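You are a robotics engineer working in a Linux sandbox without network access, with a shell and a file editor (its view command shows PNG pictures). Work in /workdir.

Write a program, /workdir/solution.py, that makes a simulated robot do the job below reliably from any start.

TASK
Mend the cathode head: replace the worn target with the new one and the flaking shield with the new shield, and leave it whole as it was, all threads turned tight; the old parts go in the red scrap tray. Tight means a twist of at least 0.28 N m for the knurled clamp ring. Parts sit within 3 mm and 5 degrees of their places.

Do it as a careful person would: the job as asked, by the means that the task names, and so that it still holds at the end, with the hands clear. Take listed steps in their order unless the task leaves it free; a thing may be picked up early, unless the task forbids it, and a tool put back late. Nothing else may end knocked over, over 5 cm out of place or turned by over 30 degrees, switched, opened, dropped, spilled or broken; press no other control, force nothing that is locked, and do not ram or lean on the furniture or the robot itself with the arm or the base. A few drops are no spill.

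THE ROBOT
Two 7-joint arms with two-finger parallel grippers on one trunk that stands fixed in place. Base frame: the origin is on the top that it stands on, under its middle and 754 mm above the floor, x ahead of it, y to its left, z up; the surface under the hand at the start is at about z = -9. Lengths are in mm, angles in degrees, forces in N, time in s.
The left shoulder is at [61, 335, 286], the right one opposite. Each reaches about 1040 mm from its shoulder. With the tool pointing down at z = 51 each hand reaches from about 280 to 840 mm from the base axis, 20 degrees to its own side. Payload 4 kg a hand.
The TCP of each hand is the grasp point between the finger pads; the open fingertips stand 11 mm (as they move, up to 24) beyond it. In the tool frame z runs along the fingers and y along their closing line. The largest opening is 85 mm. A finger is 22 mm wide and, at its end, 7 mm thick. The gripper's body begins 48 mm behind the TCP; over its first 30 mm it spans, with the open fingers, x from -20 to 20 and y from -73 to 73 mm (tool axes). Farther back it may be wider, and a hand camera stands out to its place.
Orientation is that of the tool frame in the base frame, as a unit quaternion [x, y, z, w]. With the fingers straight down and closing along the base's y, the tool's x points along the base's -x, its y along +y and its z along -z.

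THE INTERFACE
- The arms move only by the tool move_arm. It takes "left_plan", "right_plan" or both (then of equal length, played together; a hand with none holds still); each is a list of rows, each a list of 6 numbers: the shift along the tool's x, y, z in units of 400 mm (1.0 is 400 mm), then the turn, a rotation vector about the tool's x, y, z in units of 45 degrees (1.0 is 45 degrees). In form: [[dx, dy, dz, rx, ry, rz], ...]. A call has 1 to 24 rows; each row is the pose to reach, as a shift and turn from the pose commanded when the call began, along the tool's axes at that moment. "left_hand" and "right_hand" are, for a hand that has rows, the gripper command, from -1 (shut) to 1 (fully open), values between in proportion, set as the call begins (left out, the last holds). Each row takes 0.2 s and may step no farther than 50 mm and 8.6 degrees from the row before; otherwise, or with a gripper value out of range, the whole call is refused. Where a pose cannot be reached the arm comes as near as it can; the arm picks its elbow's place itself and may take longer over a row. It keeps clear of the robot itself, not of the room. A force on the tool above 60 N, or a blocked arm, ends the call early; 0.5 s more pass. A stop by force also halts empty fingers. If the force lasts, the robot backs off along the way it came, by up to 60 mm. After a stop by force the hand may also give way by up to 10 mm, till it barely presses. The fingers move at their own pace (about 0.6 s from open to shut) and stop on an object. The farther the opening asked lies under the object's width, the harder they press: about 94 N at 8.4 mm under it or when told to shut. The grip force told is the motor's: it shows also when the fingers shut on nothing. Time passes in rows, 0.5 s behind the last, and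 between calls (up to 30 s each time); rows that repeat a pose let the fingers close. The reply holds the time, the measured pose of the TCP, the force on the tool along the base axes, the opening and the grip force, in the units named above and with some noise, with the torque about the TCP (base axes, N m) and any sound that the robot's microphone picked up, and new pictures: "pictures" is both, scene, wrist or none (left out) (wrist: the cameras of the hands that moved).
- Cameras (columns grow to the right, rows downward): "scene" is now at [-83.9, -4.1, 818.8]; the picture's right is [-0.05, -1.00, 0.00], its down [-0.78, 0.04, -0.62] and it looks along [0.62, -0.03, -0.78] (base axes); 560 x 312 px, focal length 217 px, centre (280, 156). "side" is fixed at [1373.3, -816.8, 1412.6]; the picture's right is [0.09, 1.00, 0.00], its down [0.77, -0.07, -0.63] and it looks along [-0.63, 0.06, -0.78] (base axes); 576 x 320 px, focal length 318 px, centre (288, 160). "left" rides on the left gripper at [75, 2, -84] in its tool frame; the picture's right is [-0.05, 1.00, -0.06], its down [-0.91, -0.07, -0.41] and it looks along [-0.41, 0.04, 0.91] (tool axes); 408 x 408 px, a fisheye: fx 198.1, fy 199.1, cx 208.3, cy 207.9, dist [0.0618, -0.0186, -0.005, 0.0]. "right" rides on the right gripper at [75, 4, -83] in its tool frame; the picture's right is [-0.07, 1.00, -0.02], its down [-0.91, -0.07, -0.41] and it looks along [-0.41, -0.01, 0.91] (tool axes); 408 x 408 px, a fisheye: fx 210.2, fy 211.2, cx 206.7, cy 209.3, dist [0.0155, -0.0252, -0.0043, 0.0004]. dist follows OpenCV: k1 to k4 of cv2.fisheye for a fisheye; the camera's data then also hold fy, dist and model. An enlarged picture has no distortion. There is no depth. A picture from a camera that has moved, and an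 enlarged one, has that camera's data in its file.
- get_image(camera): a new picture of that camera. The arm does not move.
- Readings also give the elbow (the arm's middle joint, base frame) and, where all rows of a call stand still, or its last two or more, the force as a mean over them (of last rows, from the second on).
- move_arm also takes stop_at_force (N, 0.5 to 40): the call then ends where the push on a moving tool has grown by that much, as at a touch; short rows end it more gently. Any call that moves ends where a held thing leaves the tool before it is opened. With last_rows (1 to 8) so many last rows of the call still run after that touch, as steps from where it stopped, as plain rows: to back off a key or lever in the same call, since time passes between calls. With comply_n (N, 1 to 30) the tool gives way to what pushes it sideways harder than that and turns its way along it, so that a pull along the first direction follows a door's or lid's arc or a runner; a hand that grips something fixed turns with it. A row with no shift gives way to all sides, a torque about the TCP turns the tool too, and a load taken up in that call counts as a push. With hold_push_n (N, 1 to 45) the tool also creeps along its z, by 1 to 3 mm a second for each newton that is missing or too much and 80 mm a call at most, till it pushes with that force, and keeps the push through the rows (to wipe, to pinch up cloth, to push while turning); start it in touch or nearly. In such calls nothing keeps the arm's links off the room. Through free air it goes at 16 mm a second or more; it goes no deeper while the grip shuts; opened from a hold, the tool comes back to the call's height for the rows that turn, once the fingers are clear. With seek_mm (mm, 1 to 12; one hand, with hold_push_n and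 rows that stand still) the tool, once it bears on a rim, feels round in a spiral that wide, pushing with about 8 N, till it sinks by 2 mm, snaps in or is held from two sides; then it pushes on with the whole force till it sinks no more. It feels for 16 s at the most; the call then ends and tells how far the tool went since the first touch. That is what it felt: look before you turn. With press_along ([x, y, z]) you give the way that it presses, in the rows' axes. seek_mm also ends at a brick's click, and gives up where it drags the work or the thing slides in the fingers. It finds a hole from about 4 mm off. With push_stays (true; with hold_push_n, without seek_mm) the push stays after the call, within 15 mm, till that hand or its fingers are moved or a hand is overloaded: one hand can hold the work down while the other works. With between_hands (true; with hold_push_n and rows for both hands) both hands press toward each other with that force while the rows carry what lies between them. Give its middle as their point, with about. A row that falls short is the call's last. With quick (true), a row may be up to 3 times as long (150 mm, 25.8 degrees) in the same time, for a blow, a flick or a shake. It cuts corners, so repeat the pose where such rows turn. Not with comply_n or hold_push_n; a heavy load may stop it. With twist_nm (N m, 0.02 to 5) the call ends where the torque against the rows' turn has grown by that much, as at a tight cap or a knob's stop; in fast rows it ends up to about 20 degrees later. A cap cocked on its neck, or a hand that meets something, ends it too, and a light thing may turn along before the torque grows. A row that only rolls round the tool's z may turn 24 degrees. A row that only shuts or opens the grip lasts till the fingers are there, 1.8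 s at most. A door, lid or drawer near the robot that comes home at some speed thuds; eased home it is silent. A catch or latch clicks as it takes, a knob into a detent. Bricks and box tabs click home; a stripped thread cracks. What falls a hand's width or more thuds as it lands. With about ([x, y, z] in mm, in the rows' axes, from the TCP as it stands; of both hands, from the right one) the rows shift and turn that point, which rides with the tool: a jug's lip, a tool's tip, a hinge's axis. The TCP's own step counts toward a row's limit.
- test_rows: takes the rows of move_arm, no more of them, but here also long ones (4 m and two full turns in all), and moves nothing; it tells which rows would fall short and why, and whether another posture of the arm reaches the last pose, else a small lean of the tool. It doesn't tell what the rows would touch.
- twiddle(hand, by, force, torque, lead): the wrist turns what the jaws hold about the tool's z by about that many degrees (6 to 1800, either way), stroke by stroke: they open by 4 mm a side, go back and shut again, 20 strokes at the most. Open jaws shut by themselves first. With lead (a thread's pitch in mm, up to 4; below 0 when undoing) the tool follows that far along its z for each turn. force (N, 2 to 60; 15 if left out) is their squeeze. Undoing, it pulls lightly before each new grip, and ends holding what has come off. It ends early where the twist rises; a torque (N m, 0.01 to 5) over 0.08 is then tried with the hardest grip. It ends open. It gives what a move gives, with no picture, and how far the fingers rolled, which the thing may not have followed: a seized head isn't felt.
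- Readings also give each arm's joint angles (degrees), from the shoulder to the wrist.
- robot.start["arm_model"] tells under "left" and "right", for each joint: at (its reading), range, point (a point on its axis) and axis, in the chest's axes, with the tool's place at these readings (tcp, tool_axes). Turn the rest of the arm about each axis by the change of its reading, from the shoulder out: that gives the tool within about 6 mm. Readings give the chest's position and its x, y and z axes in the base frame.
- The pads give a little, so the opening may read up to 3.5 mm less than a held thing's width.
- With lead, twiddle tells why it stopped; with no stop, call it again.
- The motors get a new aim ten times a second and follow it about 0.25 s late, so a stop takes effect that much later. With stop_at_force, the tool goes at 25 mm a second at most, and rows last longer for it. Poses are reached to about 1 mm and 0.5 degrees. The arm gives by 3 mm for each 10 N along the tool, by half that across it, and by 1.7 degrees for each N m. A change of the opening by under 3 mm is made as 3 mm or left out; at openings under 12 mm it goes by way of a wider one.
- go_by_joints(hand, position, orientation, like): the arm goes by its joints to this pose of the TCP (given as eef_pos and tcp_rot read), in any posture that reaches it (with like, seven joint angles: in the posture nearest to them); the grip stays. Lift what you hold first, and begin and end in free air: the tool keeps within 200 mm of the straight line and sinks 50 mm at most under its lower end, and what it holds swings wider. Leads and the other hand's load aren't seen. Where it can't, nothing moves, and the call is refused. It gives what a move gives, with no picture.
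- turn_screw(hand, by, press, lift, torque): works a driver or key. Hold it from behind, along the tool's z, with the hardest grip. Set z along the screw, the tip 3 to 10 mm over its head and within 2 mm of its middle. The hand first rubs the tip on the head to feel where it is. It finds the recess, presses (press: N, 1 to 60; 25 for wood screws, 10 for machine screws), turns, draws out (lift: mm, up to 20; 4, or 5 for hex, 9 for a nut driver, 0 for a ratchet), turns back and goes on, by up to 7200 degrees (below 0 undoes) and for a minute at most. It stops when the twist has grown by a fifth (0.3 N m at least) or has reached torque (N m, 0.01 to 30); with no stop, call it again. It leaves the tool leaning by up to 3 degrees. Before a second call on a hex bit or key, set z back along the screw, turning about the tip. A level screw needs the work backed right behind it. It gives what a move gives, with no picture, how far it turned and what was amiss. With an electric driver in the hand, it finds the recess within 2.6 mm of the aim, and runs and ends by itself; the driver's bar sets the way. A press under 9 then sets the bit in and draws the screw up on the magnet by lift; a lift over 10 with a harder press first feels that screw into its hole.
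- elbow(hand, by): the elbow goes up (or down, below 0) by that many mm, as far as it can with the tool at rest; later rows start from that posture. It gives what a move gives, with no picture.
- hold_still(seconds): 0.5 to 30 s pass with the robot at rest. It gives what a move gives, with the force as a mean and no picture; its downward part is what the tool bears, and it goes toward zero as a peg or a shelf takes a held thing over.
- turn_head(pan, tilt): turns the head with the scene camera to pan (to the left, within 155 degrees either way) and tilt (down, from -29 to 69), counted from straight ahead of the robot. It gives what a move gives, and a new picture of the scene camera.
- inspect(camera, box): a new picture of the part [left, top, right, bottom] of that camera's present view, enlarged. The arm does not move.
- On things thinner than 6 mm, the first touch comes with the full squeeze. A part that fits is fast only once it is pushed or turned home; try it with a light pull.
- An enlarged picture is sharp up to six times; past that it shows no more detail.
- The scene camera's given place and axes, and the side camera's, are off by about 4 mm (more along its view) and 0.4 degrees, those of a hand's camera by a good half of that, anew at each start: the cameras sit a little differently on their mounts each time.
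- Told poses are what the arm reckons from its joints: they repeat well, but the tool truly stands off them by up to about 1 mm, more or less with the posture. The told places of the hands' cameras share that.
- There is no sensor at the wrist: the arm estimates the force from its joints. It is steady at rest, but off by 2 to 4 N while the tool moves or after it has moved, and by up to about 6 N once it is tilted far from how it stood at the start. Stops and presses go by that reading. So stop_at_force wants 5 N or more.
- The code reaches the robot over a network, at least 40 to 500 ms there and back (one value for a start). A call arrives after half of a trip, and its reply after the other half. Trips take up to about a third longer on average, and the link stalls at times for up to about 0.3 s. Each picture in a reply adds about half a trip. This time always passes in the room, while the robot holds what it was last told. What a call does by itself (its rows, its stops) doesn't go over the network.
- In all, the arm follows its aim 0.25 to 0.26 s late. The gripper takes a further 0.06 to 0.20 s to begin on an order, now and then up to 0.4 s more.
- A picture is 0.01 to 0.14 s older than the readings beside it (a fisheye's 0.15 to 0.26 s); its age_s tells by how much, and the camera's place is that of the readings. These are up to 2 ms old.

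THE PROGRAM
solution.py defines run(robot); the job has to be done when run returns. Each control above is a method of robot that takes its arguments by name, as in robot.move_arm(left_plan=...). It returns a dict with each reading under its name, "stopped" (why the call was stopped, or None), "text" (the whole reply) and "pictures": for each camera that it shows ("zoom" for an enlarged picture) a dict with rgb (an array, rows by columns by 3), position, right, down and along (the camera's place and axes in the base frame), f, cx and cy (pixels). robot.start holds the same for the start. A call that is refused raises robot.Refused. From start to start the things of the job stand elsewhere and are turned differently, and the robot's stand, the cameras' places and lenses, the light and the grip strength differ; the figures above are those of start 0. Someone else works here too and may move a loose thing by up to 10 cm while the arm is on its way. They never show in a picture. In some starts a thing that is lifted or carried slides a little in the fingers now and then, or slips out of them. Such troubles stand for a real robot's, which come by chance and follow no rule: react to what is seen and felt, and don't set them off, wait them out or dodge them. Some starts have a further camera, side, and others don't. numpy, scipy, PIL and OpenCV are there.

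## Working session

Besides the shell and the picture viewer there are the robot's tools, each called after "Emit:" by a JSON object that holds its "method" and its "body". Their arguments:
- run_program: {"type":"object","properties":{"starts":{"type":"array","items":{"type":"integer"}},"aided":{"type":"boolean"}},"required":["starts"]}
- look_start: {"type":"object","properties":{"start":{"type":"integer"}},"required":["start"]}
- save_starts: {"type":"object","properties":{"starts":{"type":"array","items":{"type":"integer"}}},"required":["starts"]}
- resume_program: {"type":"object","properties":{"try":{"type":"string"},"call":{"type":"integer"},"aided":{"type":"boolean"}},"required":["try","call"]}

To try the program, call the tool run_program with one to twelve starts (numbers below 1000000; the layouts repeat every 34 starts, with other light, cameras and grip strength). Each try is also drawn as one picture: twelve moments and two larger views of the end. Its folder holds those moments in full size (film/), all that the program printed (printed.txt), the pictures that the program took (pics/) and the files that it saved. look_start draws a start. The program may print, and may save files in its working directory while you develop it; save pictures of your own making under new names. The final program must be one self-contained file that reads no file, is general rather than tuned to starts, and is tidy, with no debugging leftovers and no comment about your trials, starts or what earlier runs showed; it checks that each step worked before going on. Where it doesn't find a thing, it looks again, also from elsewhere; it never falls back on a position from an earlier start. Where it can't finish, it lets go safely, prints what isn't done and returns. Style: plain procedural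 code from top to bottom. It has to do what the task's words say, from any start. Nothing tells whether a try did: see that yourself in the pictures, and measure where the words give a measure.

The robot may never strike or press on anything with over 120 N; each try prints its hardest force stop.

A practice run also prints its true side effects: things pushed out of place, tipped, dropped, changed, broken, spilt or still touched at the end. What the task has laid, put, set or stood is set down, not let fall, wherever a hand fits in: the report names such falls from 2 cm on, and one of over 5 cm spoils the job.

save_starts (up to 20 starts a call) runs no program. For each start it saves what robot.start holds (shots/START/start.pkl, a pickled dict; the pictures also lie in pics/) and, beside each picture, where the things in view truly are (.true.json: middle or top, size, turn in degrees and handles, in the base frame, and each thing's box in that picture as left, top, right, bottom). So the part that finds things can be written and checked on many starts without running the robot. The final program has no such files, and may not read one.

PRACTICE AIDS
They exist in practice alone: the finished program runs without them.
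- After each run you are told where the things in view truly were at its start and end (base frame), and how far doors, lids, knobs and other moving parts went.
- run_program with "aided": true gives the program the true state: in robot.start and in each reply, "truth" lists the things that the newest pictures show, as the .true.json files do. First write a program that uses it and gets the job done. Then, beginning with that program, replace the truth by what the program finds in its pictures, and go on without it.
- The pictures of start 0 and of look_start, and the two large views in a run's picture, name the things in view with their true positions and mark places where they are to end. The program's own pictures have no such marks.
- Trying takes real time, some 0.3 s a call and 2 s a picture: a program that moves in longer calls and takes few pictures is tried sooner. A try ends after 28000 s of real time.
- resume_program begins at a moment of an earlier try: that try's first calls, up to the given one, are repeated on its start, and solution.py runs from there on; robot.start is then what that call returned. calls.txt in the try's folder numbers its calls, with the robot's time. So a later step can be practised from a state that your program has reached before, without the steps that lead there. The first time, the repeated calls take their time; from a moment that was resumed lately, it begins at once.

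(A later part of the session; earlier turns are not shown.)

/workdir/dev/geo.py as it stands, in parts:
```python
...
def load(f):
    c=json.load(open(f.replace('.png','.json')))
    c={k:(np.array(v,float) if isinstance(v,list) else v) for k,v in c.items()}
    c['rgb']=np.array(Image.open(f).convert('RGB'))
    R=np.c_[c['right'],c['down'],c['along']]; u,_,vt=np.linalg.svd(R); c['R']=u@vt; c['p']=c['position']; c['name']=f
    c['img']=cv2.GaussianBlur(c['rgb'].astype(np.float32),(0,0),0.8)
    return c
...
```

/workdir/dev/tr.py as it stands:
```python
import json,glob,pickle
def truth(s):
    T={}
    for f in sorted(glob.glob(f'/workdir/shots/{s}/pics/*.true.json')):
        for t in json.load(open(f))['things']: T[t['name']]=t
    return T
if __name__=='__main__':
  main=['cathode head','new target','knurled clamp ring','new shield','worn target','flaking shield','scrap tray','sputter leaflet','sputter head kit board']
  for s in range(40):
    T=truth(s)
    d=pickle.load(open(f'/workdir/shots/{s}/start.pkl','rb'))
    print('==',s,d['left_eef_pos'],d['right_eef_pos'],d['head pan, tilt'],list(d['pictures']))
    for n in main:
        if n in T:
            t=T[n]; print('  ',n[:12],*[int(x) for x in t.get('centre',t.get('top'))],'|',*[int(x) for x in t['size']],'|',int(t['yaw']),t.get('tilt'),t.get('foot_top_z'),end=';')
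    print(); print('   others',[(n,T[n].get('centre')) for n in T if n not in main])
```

```bash
cd /workdir && diff src/a_motion.py src/a_motion_v0.py; cat dev/collect1.py; cat dev/mont.py; cat dev/tab.py
```

```text
171a172,206
> def begin(robot):
>     W.clear()
>     start = robot.start
>     W.update(robot=robot, reply=start, parked=set(), lens={}, mount={}, shoulder={}, aim={})
>     for hand in HANDS:
>         p, R = W["aim"][hand] = pose(hand)
>         joints = np.array(start["arm_model"][hand]["point"], float)
>         W["shoulder"][hand] = np.array(start["chest position"], float) + flat(joints[0]) + joints[1][2] * UP
>         lens = W["lens"][hand] = start["pictures"][hand]
>         W["mount"][hand] = (R.T @ (lens["position"] - p), R.T @ axes_of(lens))
> 
> 
> def axes_of(picture):
>     u, _, v = np.linalg.svd(np.column_stack([picture["right"], picture["down"], picture["along"]]))
>     return u @ v
> 
> 
> def fisheye(lens, q):
>     side = np.hypot(q[..., 0], q[..., 1]) + 1e-9
>     off = np.arctan2(side, q[..., 2])
>     bent = off * np.polyval(np.r_[lens["dist"][::-1], 1.0], off ** 2) / side
>     return np.stack([lens["cx"] + lens["f"] * bent * q[..., 0], lens["cy"] + lens["fy"] * bent * q[..., 1]], -1)
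> 
> 
> def close_up(hand, point, radius):
>     """An enlarged picture from a hand's camera of the ball of this radius round the point."""
>     p, R = pose(hand)
>     offset, axes = W["mount"][hand]
>     lens = W["lens"][hand]
>     q = (point - p - R @ offset) @ R @ axes
>     size = lens["rgb"].shape[0]
>     half = np.clip(lens["f"] * np.arctan2(radius, np.linalg.norm(q)), 34, 135)
>     u, v = np.clip(fisheye(lens, q), half + 25, size - half - 25)
>     reply = W["robot"].inspect(camera=hand, box=[int(u - half), int(v - half), int(u + half), int(v + half)])
>     return reply
import pickle
def show(h,tag=''):
    r=W['reply']; p,R=pose(h); a=W['aim'][h]
    print(tag,'t',r['time_s'],'p',p,'err',(p-a[0]).round(1),turn_of(a[1].T@R).round(1),'F',r[h+'_wrist_force'],'T',r[h+'_torque'][2],'j',[int(j) for j in r[h+'_joint angles']],(r['stopped'] or '')[:60])
def run(robot):
    begin(robot)
    T={t['name']:t for t in robot.start['truth']}
    D=[]
    def keep(tag,h,r):
        for t in r.get('truth',[]): T[t['name']]=t
        for k,pic in r['pictures'].items():
            d=dict(pic); d['rgb']=cv2.imencode('.png',d['rgb'])[1]
            D.append(dict(tag=tag,hand=h,pic=d,pose=pose(h) if h in HANDS else None,truth=dict(T)))
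    for h in HANDS: park(h)
    r=note(robot.turn_head(pan=-8,tilt=56)); keep('scene','scene',r)
    c=r['pictures']['scene']
    for n in ['cathode head','new shield']:
        q=(np.array(T[n]['centre'])-c['position'])@axes_of(c); u,v=q[:2]/q[2]*c['f']+[280,156]
        keep('tile','scene',robot.inspect(camera='scene',box=[int(u-90),int(v-50),int(u+90),int(v+50)]))
    H=np.array(T['cathode head']['centre']); H[2]=T['flaking shield']['foot_top_z'][0]
    h=min(HANDS,key=lambda h:abs(apart(H,shoulder(h))-500))
    az=bearing(H-shoulder(h)); out=heading(az)
    go(h,high_over(h,H),frame(az))
    for d,z,roll,lean in [(-70,220,0,0),(-70,95,0,0),(-130,95,0,0),(-10,95,0,0),(-10,95,110,0),(-10,95,-110,0),(-40,85,0,45)]:
        go(h,H+d*out+z*UP,frame(az+roll,lean),rest=4)
        keep('head',h,close_up(h,H,95))
        if z==220: keep('head',h,close_up(h,H,150))
    go(h,H-58*out+95*UP,frame(az),width=0)
    go(h,H-58*out+45*UP,frame(az))
    for k in range(3):
        go(h,H-58*out+10*UP,frame(az),step=[2,1,2][k],stop_at_force=[6,6,10][k])
        D.append(dict(tag='touch',pose=pose(h)))
        go(h,H-58*out+34*UP,frame(az))
    go(h,H-58*out+120*UP,frame(az))
    for n in ['new target','new shield']:
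        P=np.array(T[n]['centre']); az=bearing(P-shoulder(h))
        go(h,P+125*UP-20*heading(az),frame(az),width=85,rest=4)
        keep(n,h,close_up(h,P,150))
        keep(n+' near',h,close_up(h,P,55))
    P=np.array(T['scrap tray']['top']); az=bearing(P-shoulder(h))
    go(h,P+150*UP-50*heading(az),frame(az,20))
    keep('tray',h,close_up(h,P,150))
    pickle.dump(D,open('data.pkl','wb'))
import sys
from PIL import Image, ImageDraw
def mont(fs,out,cols=4,size=408):
    ims=[Image.open(f).convert('RGB') if isinstance(f,str) else Image.fromarray(f) for f in fs]
    ims=[i.resize((size,int(size*i.height/i.width)),Image.BICUBIC) for i in ims]
    h=max(i.height for i in ims)
    W=Image.new('RGB',(cols*size,h*((len(ims)+cols-1)//cols)))
    for k,i in enumerate(ims):
        if isinstance(fs[k],str): ImageDraw.Draw(i).text((2,2),fs[k].replace('runs/','').replace('pics/',''),fill=(255,255,0))
        W.paste(i,((k%cols)*size,(k//cols)*h))
    W.save(out)
if __name__=='__main__':
    mont(sys.argv[3:],'/workdir/dev/m.png',int(sys.argv[1]),int(sys.argv[2]))
import sys; sys.path.insert(0,'dev')
from tr import *
for s in range(40):
    T=truth(s)
    d=pickle.load(open(f'/workdir/shots/{s}/start.pkl','rb'))
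    def p(n,z=False):
        if n not in T: return '?'
        t=T[n]; c=t.get('centre',t.get('top'))
        return f"{int(c[0])},{int(c[1])}"+(f" f{int(t['foot_top_z'][0])} t{t['tilt']}" if z else f" y{int(t['yaw'])}")
    print(s,'H',p('cathode head',1),int(T['cathode head']['size'][0]),'| T',p('new target',1),'| S',p('new shield',1),'| tray',p('scrap tray'),'| leaf',p('sputter leaflet'),len(d['pictures']))
```

View /workdir/start0/pics/000_scene.png

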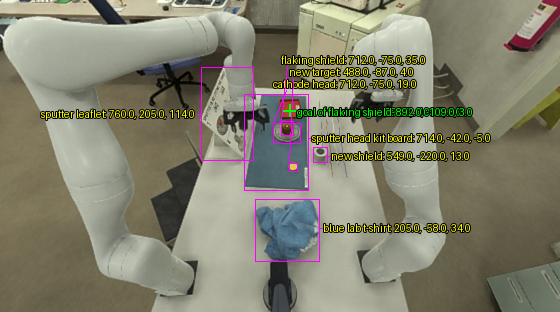

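```bash
cd /workdir && python dev/tab.py; cat dev/tr.py; ls runs/013_start1/pics | head -50; nproc; free -g
```

```text
0 H 712,-75 f-1 t0 142 | T 488,-87 f-1 t0 | S 549,-220 f-9 t0 | tray 892,-109 y180 | leaf 760,205 y-7 4
1 H 734,-90 f5 t0 155 | T 713,-267 f5 t0 | S 461,-171 f5 t0 | tray 907,-212 y166 | leaf 769,131 y-13 4
2 H 719,97 f0 t0 138 | T 460,63 f0 t0 | S 531,-62 f0 t0 | tray 921,92 y-165 | leaf 646,358 y8 4
3 H 652,97 f-2 t0 151 | T 701,-29 f-2 t0 | S 575,-53 f-2 t0 | tray 866,75 y-162 | leaf 694,351 y8 4
4 H 368,-174 f5 t0 136 | T 262,-22 f5 t0 | S 186,-14 f-4 t13 | tray 348,-396 y111 | leaf 640,-118 y-81 4
5 H 667,119 f-1 t0 147 | T 477,-35 f-9 t20 | S 553,53 f-1 t0 | tray 860,163 y-159 | leaf 586,421 y15 4
6 H 688,115 f3 t0 139 | T 535,4 f3 t0 | S 479,47 f3 t0 | tray 867,147 y-176 | leaf 608,408 y11 4
7 H 303,-362 f2 t0 141 | T 195,-245 f2 t0 | S 183,-176 f2 t0 | tray 252,-596 y97 | leaf 561,-389 y-91 4
8 H 712,74 f0 t0 154 | T 662,-48 f0 t0 | S 482,-78 f0 t0 | tray 899,-11 y-180 | leaf 710,300 y0 4
9 H 669,70 f7 t0 136 | T 541,17 f7 t0 | S 500,-26 f7 t0 | tray 908,51 y-171 | leaf 704,359 y7 4
10 H 735,141 f0 t0 139 | T 530,-33 f0 t0 | S 550,62 f0 t0 | tray 901,180 y-154 | leaf 628,430 y13 4
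11 H 669,110 f4 t0 140 | T 702,-64 f4 t0 | S 540,-53 f4 t0 | tray 933,50 y26 | leaf 665,340 y5 4
12 H 706,-94 f1 t0 155 | T 458,-232 f-8 t13 | S 660,-276 f-9 t10 | tray 882,-218 y169 | leaf 668,155 y-14 4
13 H 335,-310 f0 t0 143 | T 169,-302 f-8 t0 | S 199,-157 f-8 t10 | tray 364,-508 y95 | leaf 638,-308 y-84 4
14 H 675,-165 f6 t0 154 | T 461,-215 f6 t0 | S 458,-144 f6 t0 | tray 881,-202 y173 | leaf 743,130 y-12 4
15 H 306,-240 f4 t0 146 | T 308,-109 f4 t0 | S 225,-124 f4 t0 | tray 322,-411 y-80 | leaf 621,-214 y-88 4
16 H 654,79 f2 t0 143 | T 477,-104 f2 t0 | S 437,-33 f2 t0 | tray 877,36 y-178 | leaf 632,328 y6 4
17 H 665,88 f2 t0 140 | T 571,-10 f2 t0 | S 472,-64 f2 t0 | tray 886,63 y-5 | leaf 667,339 y4 4
18 H 658,236 f-1 t0 152 | T 654,111 f-1 t0 | S 568,8 f-10 t10 | tray 884,210 y-174 | leaf 610,460 y14 4
19 H 662,-70 f-1 t0 142 | T 612,-162 f-1 t0 | S 561,-257 f-11 t10 | tray 850,-184 y170 | leaf 729,146 y-11 4
20 H 696,37 f5 t0 134 | T 601,-122 f5 t0 | S 458,-99 f5 t0 | tray 887,-77 y0 | leaf 684,267 y-2 4
21 H 694,159 f-1 t0 135 | T 542,9 f-1 t0 | S 651,-19 f-10 t10 | tray 878,122 y-171 | leaf 641,400 y11 4
22 H 716,38 f7 t0 155 | T 614,-26 f7 t0 | S 510,-87 f7 t0 | tray 914,26 y-168 | leaf 679,318 y4 4
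23 H 717,50 f5 t0 153 | T 501,-38 f5 t0 | S 624,-95 f5 t0 | tray 936,4 y178 | leaf 718,310 y1 4
24 H 672,-89 f0 t0 155 | T 484,-5 f0 t0 | S 461,-187 f-9 t11 | tray 894,-123 y-103 | leaf 708,220 y-7 4
25 H 676,-93 f0 t0 134 | T 555,-136 f0 t0 | S 453,-169 f0 t0 | tray 865,-190 y175 | leaf 732,153 y-11 4
26 H 410,-268 f7 t0 138 | T 260,-168 f7 t0 | S 205,-122 f7 t0 | tray 499,-480 y120 | leaf 645,-91 y-60 4
27 H 686,234 f1 t0 133 | T 662,95 f1 t0 | S 562,18 f1 t0 | tray 890,192 y-177 | leaf 622,466 y13 4
28 H 670,171 f8 t0 145 | T 495,10 f8 t0 | S 603,17 f8 t0 | tray 904,162 y-170 | leaf 605,422 y12 4
29 H 726,-120 f0 t0 154 | T 471,-220 f0 t0 | S 493,-137 f0 t0 | tray 889,-234 y54 | leaf 779,115 y-15 4
30 H 709,-40 f2 t0 134 | T 548,-109 f2 t0 | S 479,-113 f2 t0 | tray 928,-88 y178 | leaf 727,235 y-3 4
31 H 713,41 f3 t0 147 | T 462,60 f3 t0 | S 659,-73 f3 t0 | tray 917,42 y177 | leaf 679,335 y5 4
32 H 664,95 f-2 t0 155 | T 536,33 f-2 t0 | S 476,-17 f-2 t0 | tray 885,100 y-178 | leaf 597,376 y8 4
33 H 396,-175 f2 t0 137 | T 288,61 f2 t0 | S 194,26 f-8 t11 | tray 297,-346 y95 | leaf 608,-179 y-92 4
34 H 712,-75 f-1 t0 142 | T 488,-87 f-1 t0 | S 549,-220 f-9 t0 | tray 892,-109 y180 | leaf 760,205 y-7 4
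35 H 734,-90 f5 t0 155 | T 713,-267 f5 t0 | S 461,-171 f5 t0 | tray 907,-212 y166 | leaf ? 4
36 H 719,97 f0 t0 138 | T 460,63 f0 t0 | S 531,-62 f0 t0 | tray 921,92 y-165 | leaf 646,358 y8 4
37 H 652,97 f-2 t0 151 | T 701,-29 f-2 t0 | S 575,-53 f-2 t0 | tray 866,75 y-162 | leaf 694,351 y8 4
38 H 368,-174 f5 t0 136 | T 262,-22 f5 t0 | S 182,-15 f-4 t11 | tray 348,-396 y111 | leaf 640,-118 y-81 4
39 H 667,119 f-1 t0 147 | T 477,-35 f-9 t20 | S 553,53 f-1 t0 | tray 860,163 y-159 | leaf 586,421 y15 4
import json,glob,pickle
def truth(s):
    T={}
    for f in sorted(glob.glob(f'/workdir/shots/{s}/pics/*.true.json')):
        for t in json.load(open(f))['things']: T[t['name']]=t
    return T
if __name__=='__main__':
  main=['cathode head','new target','knurled clamp ring','new shield','worn target','flaking shield','scrap tray','sputter leaflet','sputter head kit board']
  for s in range(40):
    T=truth(s)
    d=pickle.load(open(f'/workdir/shots/{s}/start.pkl','rb'))
    print('==',s,d['left_eef_pos'],d['right_eef_pos'],d['head pan, tilt'],list(d['pictures']))
    for n in main:
        if n in T:
            t=T[n]; print('  ',n[:12],*[int(x) for x in t.get('centre',t.get('top'))],'|',*[int(x) for x in t['size']],'|',int(t['yaw']),t.get('tilt'),t.get('foot_top_z'),end=';')
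    print(); print('   others',[(n,T[n].get('centre')) for n in T if n not in main])
000_left.json
000_left.png
000_right.json
000_right.png
000_scene.json
000_scene.png
000_side.json
000_side.png
007_scene.json
007_scene.png
008_zoom.json
008_zoom.png
009_zoom.json
009_zoom.png
013_zoom.json
013_zoom.png
014_zoom.json
014_zoom.png
016_zoom.json
016_zoom.png
018_zoom.json
018_zoom.png
021_zoom.json
021_zoom.png
023_zoom.json
023_zoom.png
027_zoom.json
027_zoom.png
030_zoom.json
030_zoom.png
043_zoom.json
043_zoom.png
044_zoom.json
044_zoom.png
047_zoom.json
047_zoom.png
048_zoom.json
048_zoom.png
050_zoom.json
050_zoom.png
2
               total        used        free      shared  buff/cache   available
Mem:               3           0           3           0           0           3
Swap:              0           0           0
```

```bash
cd /workdir && python dev/mont.py 4 480 runs/013_start1/pics/0{07_scene,08_zoom,09_zoom,13_zoom,14_zoom,16_zoom,21_zoom,23_zoom,30_zoom,43_zoom,48_zoom,50_zoom}.png
```

```text
(no output)
```

View /workdir/dev/m.png

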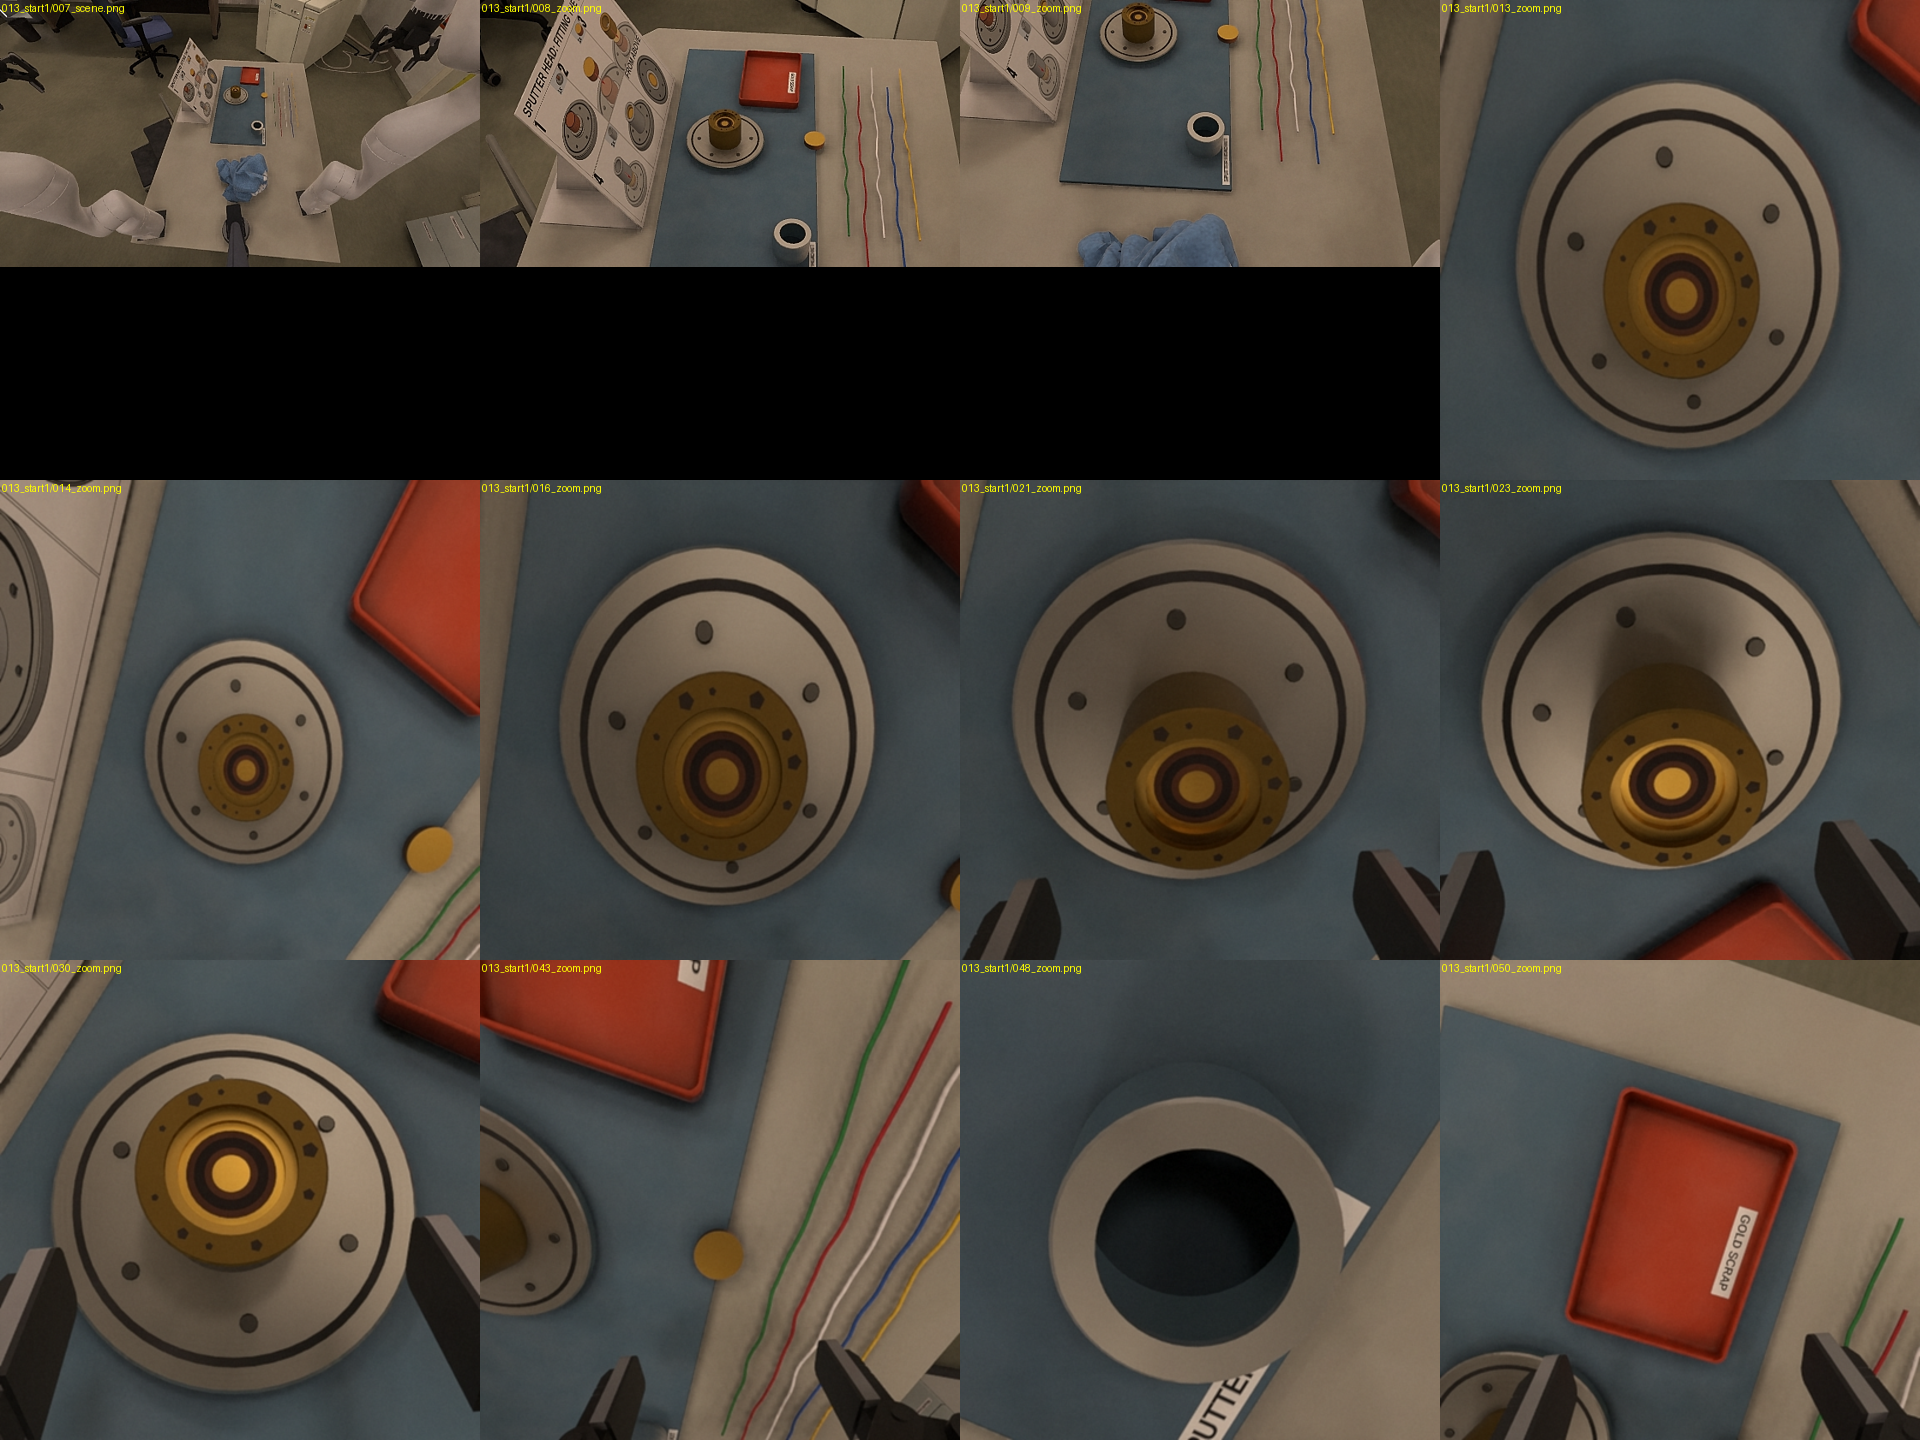

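```bash
cd /workdir && ls runs/00[3-8]_start7/pics/*zoom.png | wc -l; python dev/mont.py 6 320 $(ls runs/00[4-8]_start7/pics/*zoom.png | head -30)
```

```text
30
```

View /workdir/dev/m.png

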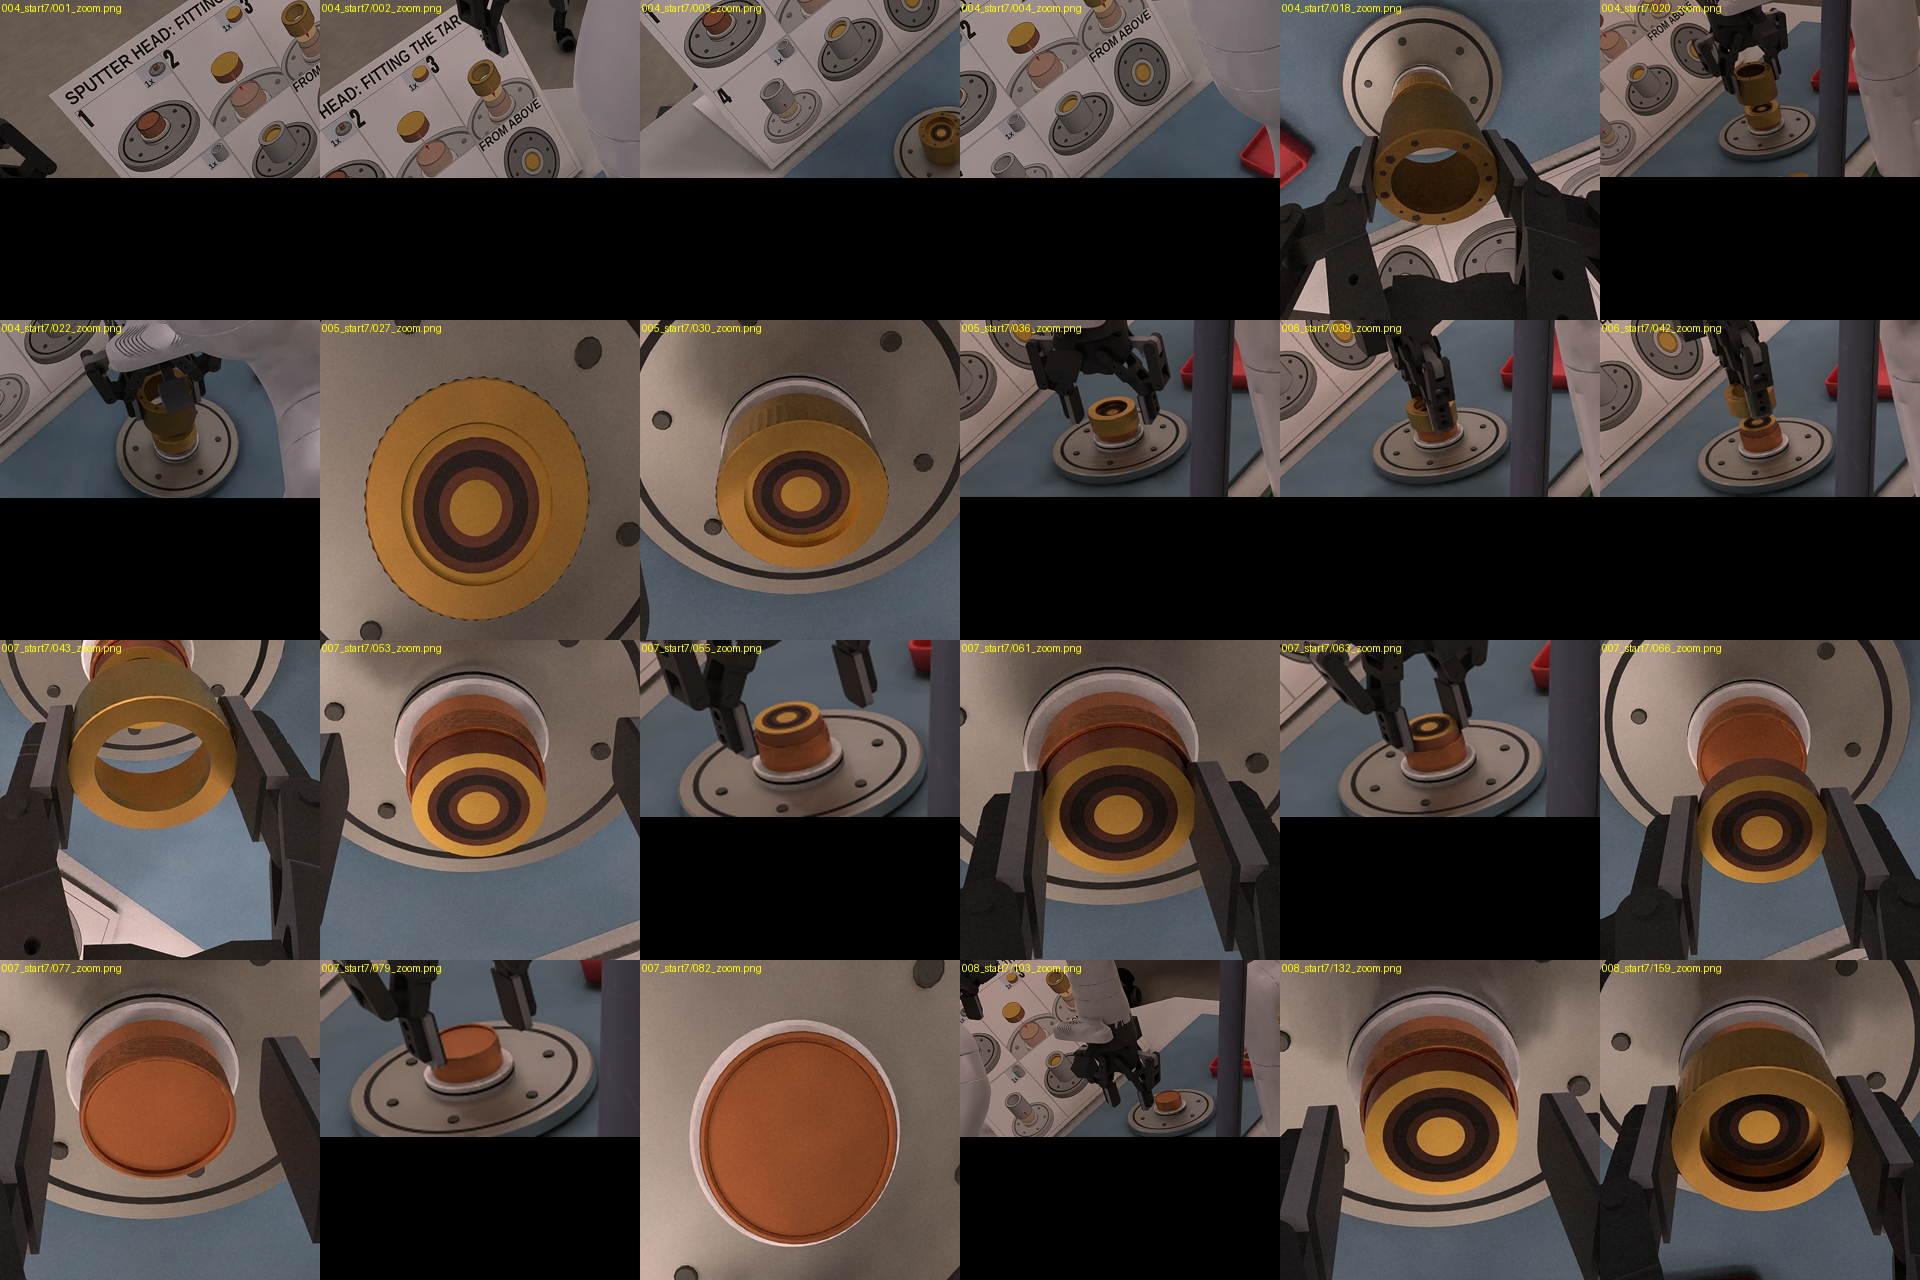

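```bash
cd /workdir && python -c "
import pickle
d=pickle.load(open('shots/0/start.pkl','rb'))
print(d['arm_model']['left']['range'],d['arm_model']['right']['range'])
D=pickle.load(open('runs/013_start1/data.pkl','rb'))
import cv2
for x in D:
    if 'pic' in x: print(x['tag'],cv2.imdecode(x['pic']['rgb'],1).shape,round(x['pic']['f']),end='; ')
"; echo; for r in 009 010; do echo == $r; cut -c1-230 runs/${r}_start7/printed.txt | tail -32; done
```

```text
[[-175.0, 175.0], [-126.0, 126.0], [-175.0, 175.0], [2.0, 145.0], [-175.0, 175.0], [-117.0, 117.0], [-175.0, 175.0]] [[-175.0, 175.0], [-126.0, 126.0], [-175.0, 175.0], [2.0, 145.0], [-175.0, 175.0], [-117.0, 117.0], [-175.0, 175.0]]
scene (312, 560, 3) 213; tile (312, 560, 3) 662; tile (312, 560, 3) 662; head (408, 408, 3) 477; head (408, 408, 3) 292; head (408, 408, 3) 272; head (408, 408, 3) 280; head (408, 408, 3) 367; head (408, 408, 3) 389; head (408, 408, 3) 392; head (408, 408, 3) 413; new target (408, 408, 3) 213; new target near (408, 408, 3) 759; new shield (408, 408, 3) 210; new shield near (408, 408, 3) 751; tray (408, 408, 3) 281; 
== 009
tw t 316.0 p [ 303.6 -361.6   60. ] z [ 0.01   0.008 -1.   ] yaw 130.2 F [-1.4, -0.7, -1.1] T [0.2, -0.12, -0.18] w 72.9 g 0.1 stop 
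   >> ['fingers rolled: 500.0', 'strokes: 4']
   true knurled clamp ring [304.0, -361.0, 46.0] -35.0 0 [35.0, 57.0]
   true cathode head [304.0, -361.0, 23.0] -74.0 0 [2.0, 43.0]
tw t 355.1 p [ 303.9 -360.7   58.6] z [ 0.009  0.011 -1.   ] yaw -10.3 F [-1.5, -1.3, -0.5] T [0.16, 0.01, -0.28] w 72.9 g 0.0 stop 
   >> ['fingers rolled: 500.0', 'strokes: 4']
   true knurled clamp ring [304.0, -361.0, 45.0] -177.0 0 [34.0, 55.0]
   true cathode head [304.0, -361.0, 23.0] -74.0 0 [2.0, 43.0]
tw t 383.5 p [ 305.5 -362.8   59.4] z [ 0.023  0.006 -1.   ] yaw 78.4 F [-0.6, -1.4, 0.5] T [0.25, 0.06, -0.07] w 72.0 g 0.1 stop the twist at the wrist rose to the torque asked for
   >> ['fingers rolled: 114.0', 'strokes: 3', 'stopped: the twist at the wrist rose to the torque asked for']
   true knurled clamp ring [307.0, -362.0, 44.0] 31.0 0 [33.0, 55.0]
   true cathode head [307.0, -362.0, 23.0] -110.0 0 [2.0, 43.0]
grip t 386.6 p [ 305.5 -362.8   59.5] z [ 0.023  0.006 -1.   ] yaw 78.4 F [-0.4, -1.5, 0.9] T [0.28, 0.07, -0.09] w 48.9 g 87.2 stop 
roll t 388.0 p [ 305.5 -362.8   59.5] z [ 0.023  0.006 -1.   ] yaw 77.9 F [-0.8, -1.7, 1.3] T [0.23, 0.04, 0.21] w 48.9 g 86.8 stop 
roll t 389.4 p [ 305.5 -362.8   59.4] z [ 0.023  0.006 -1.   ] yaw 76.9 F [-1.2, -0.7, -0.6] T [0.08, -0.07, 0.26] w 48.9 g 87.0 stop 
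roll t 390.8 p [ 305.5 -362.8   59.5] z [ 0.02   0.003 -1.   ] yaw 76.3 F [-1.0, -0.9, -0.3] T [0.12, -0.02, 0.39] w 48.9 g 87.2 stop 
roll t 392.2 p [ 305.7 -363.1   59.5] z [ 0.021  0.006 -1.   ] yaw 75.0 F [-1.0, 0.3, 3.3] T [-0.12, 0.03, 0.42] w 48.9 g 86.4 stop 
roll t 393.6 p [ 305.6 -363.1   59.5] z [ 0.019  0.005 -1.   ] yaw 74.5 F [-2.1, 0.3, 0.5] T [-0.09, -0.22, 0.44] w 48.9 g 86.6 stop 
roll t 395.0 p [ 306.4 -363.7   59.4] z [ 0.02   0.007 -1.   ] yaw 73.3 F [-1.4, -4.5, 1.1] T [0.15, 0.17, 0.43] w 48.9 g 86.5 stop 
roll t 396.4 p [ 306.3 -363.3   59.4] z [ 0.018  0.006 -1.   ] yaw 72.4 F [0.2, -3.1, 1.1] T [0.0, 0.1, 0.53] w 48.9 g 86.1 stop 
roll t 397.9 p [ 306.  -363.4   59.4] z [ 0.02   0.007 -1.   ] yaw 71.3 F [-2.0, -3.0, -0.1] T [0.0, 0.1, 0.47] w 48.9 g 86.7 stop 
roll t 399.3 p [ 305.6 -363.3   59.5] z [ 0.017  0.004 -1.   ] yaw 70.3 F [-0.7, -3.8, 3.6] T [0.27, 0.32, 0.45] w 48.9 g 86.6 stop 
roll t 400.7 p [ 305.3 -363.3   59.5] z [ 0.015  0.006 -1.   ] yaw 69.5 F [-0.7, -2.9, 4.7] T [0.19, 0.35, 0.55] w 48.9 g 86.0 stop 
roll t 402.1 p [ 305.  -363.5   59.3] z [ 0.015  0.003 -1.   ] yaw 68.5 F [-1.0, -3.3, 3.1] T [0.34, 0.23, 0.47] w 48.9 g 86.9 stop 
roll t 403.5 p [ 304.8 -363.3   59.3] z [ 0.014  0.004 -1.   ] yaw 67.4 F [-1.4, -5.4, 1.9] T [0.3, 0.33, 0.51] w 48.9 g 86.2 stop 
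roll t 404.9 p [ 304.7 -363.1   59.3] z [ 0.013  0.002 -1.   ] yaw 66.6 F [-2.8, -4.7, 2.6] T [0.4, 0.21, 0.48] w 48.9 g 86.0 stop 
roll t 406.3 p [ 305.  -362.6   59.2] z [ 0.014  0.004 -1.   ] yaw 65.3 F [-2.9, -3.8, 2.5] T [0.61, 0.02, 0.33] w 48.9 g 86.7 stop 
   true knurled clamp ring [306.0, -361.0, 44.0] 19.0 0 [33.0, 55.0]
   true cathode head [306.0, -361.0, 23.0] -121.0 0 [2.0, 43.0]
== 010
tight t 408.6 p [ 304.5 -362.7   59. ] z [ 0.017  0.011 -1.   ] yaw 64.3 F [0.2, -1.1, 1.1] T [0.31, -0.03, -0.2] w 48.9 g 86.2 stop stopped in row 8 (right hand): the torque grew by the amount asked; th
   >> []
   ring [306.0, -361.0, 44.0] 19.0 head [306.0, -361.0, 23.0] -121.0 rel 140.0
tight t 411.3 p [ 304.5 -362.8   59. ] z [ 0.016  0.012 -1.   ] yaw 64.3 F [-0.2, -0.3, 0.1] T [0.31, -0.07, -0.08] w 48.9 g 86.6 stop stopped in row 8 (right hand): the torque grew by the amount asked; th
   >> []
   ring [306.0, -361.0, 44.0] 19.0 head [306.0, -361.0, 23.0] -121.0 rel 140.0
tight t 413.9 p [ 304.5 -362.8   59. ] z [ 0.013  0.013 -1.   ] yaw 64.3 F [-0.5, -0.2, -0.7] T [0.22, -0.16, 0.0] w 48.9 g 86.6 stop stopped in row 7 (right hand): the torque grew by the amount asked; th
   >> []
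   ring [306.0, -361.0, 44.0] 19.0 head [306.0, -361.0, 23.0] -121.0 rel 140.0
more t 417.6 p [ 304.8 -363.    56.1] z [ 0.016  0.02  -1.   ] yaw 57.6 F [-4.2, -0.4, 35.4] T [0.36, 0.0, 0.53] w 48.9 g 87.4 stop 
   >> []
   ring [306.0, -361.0, 44.0] 19.0 head [306.0, -361.0, 23.0] -121.0 rel 140.0
more t 421.2 p [ 304.6 -362.4   52.7] z [ 0.019  0.017 -1.   ] yaw 48.9 F [-4.1, 0.0, 35.5] T [0.49, -0.1, 0.28] w 48.9 g 85.9 stop 
   >> []
   ring [306.0, -361.0, 44.0] 19.0 head [306.0, -361.0, 23.0] -121.0 rel 140.0
more t 424.9 p [ 304.8 -362.    49.8] z [ 0.021  0.017 -1.   ] yaw 41.9 F [-2.2, 0.2, 33.6] T [0.33, 0.22, 0.87] w 48.9 g 84.7 stop 
   >> []
   ring [306.0, -361.0, 44.0] 19.0 head [306.0, -361.0, 23.0] -121.0 rel 140.0
undo t 428.2 p [ 304.8 -362.1   48.8] z [ 0.021  0.021 -1.   ] yaw 49.5 F [-2.2, 0.7, 30.9] T [0.27, 0.23, -0.19] w 48.9 g 84.4 stop 
   >> []
   ring [306.0, -361.0, 44.0] 26.0 head [306.0, -361.0, 23.0] -121.0 rel 147.0
undo t 431.4 p [ 304.9 -362.2   48.7] z [ 0.018  0.022 -1.   ] yaw 59.6 F [-1.4, 0.8, 35.0] T [0.35, 0.5, -0.03] w 48.9 g 84.6 stop 
   >> []
   ring [306.0, -361.0, 44.0] 36.0 head [306.0, -361.0, 23.0] -121.0 rel 157.0
undo t 434.7 p [ 305.1 -362.3   48.6] z [ 0.014  0.022 -1.   ] yaw 70.0 F [-1.7, -0.2, 31.4] T [0.48, 0.35, -0.05] w 48.9 g 84.1 stop 
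   >> []
   ring [306.0, -361.0, 44.0] 46.0 head [306.0, -361.0, 23.0] -121.0 rel 167.0
undo t 438.0 p [ 305.2 -362.3   48.5] z [ 0.012  0.023 -1.   ] yaw 80.0 F [-1.2, 1.2, 34.5] T [0.34, 0.4, -0.16] w 48.9 g 84.0 stop 
   >> []
   ring [306.0, -361.0, 44.0] 56.0 head [306.0, -361.0, 23.0] -121.0 rel 177.0
```

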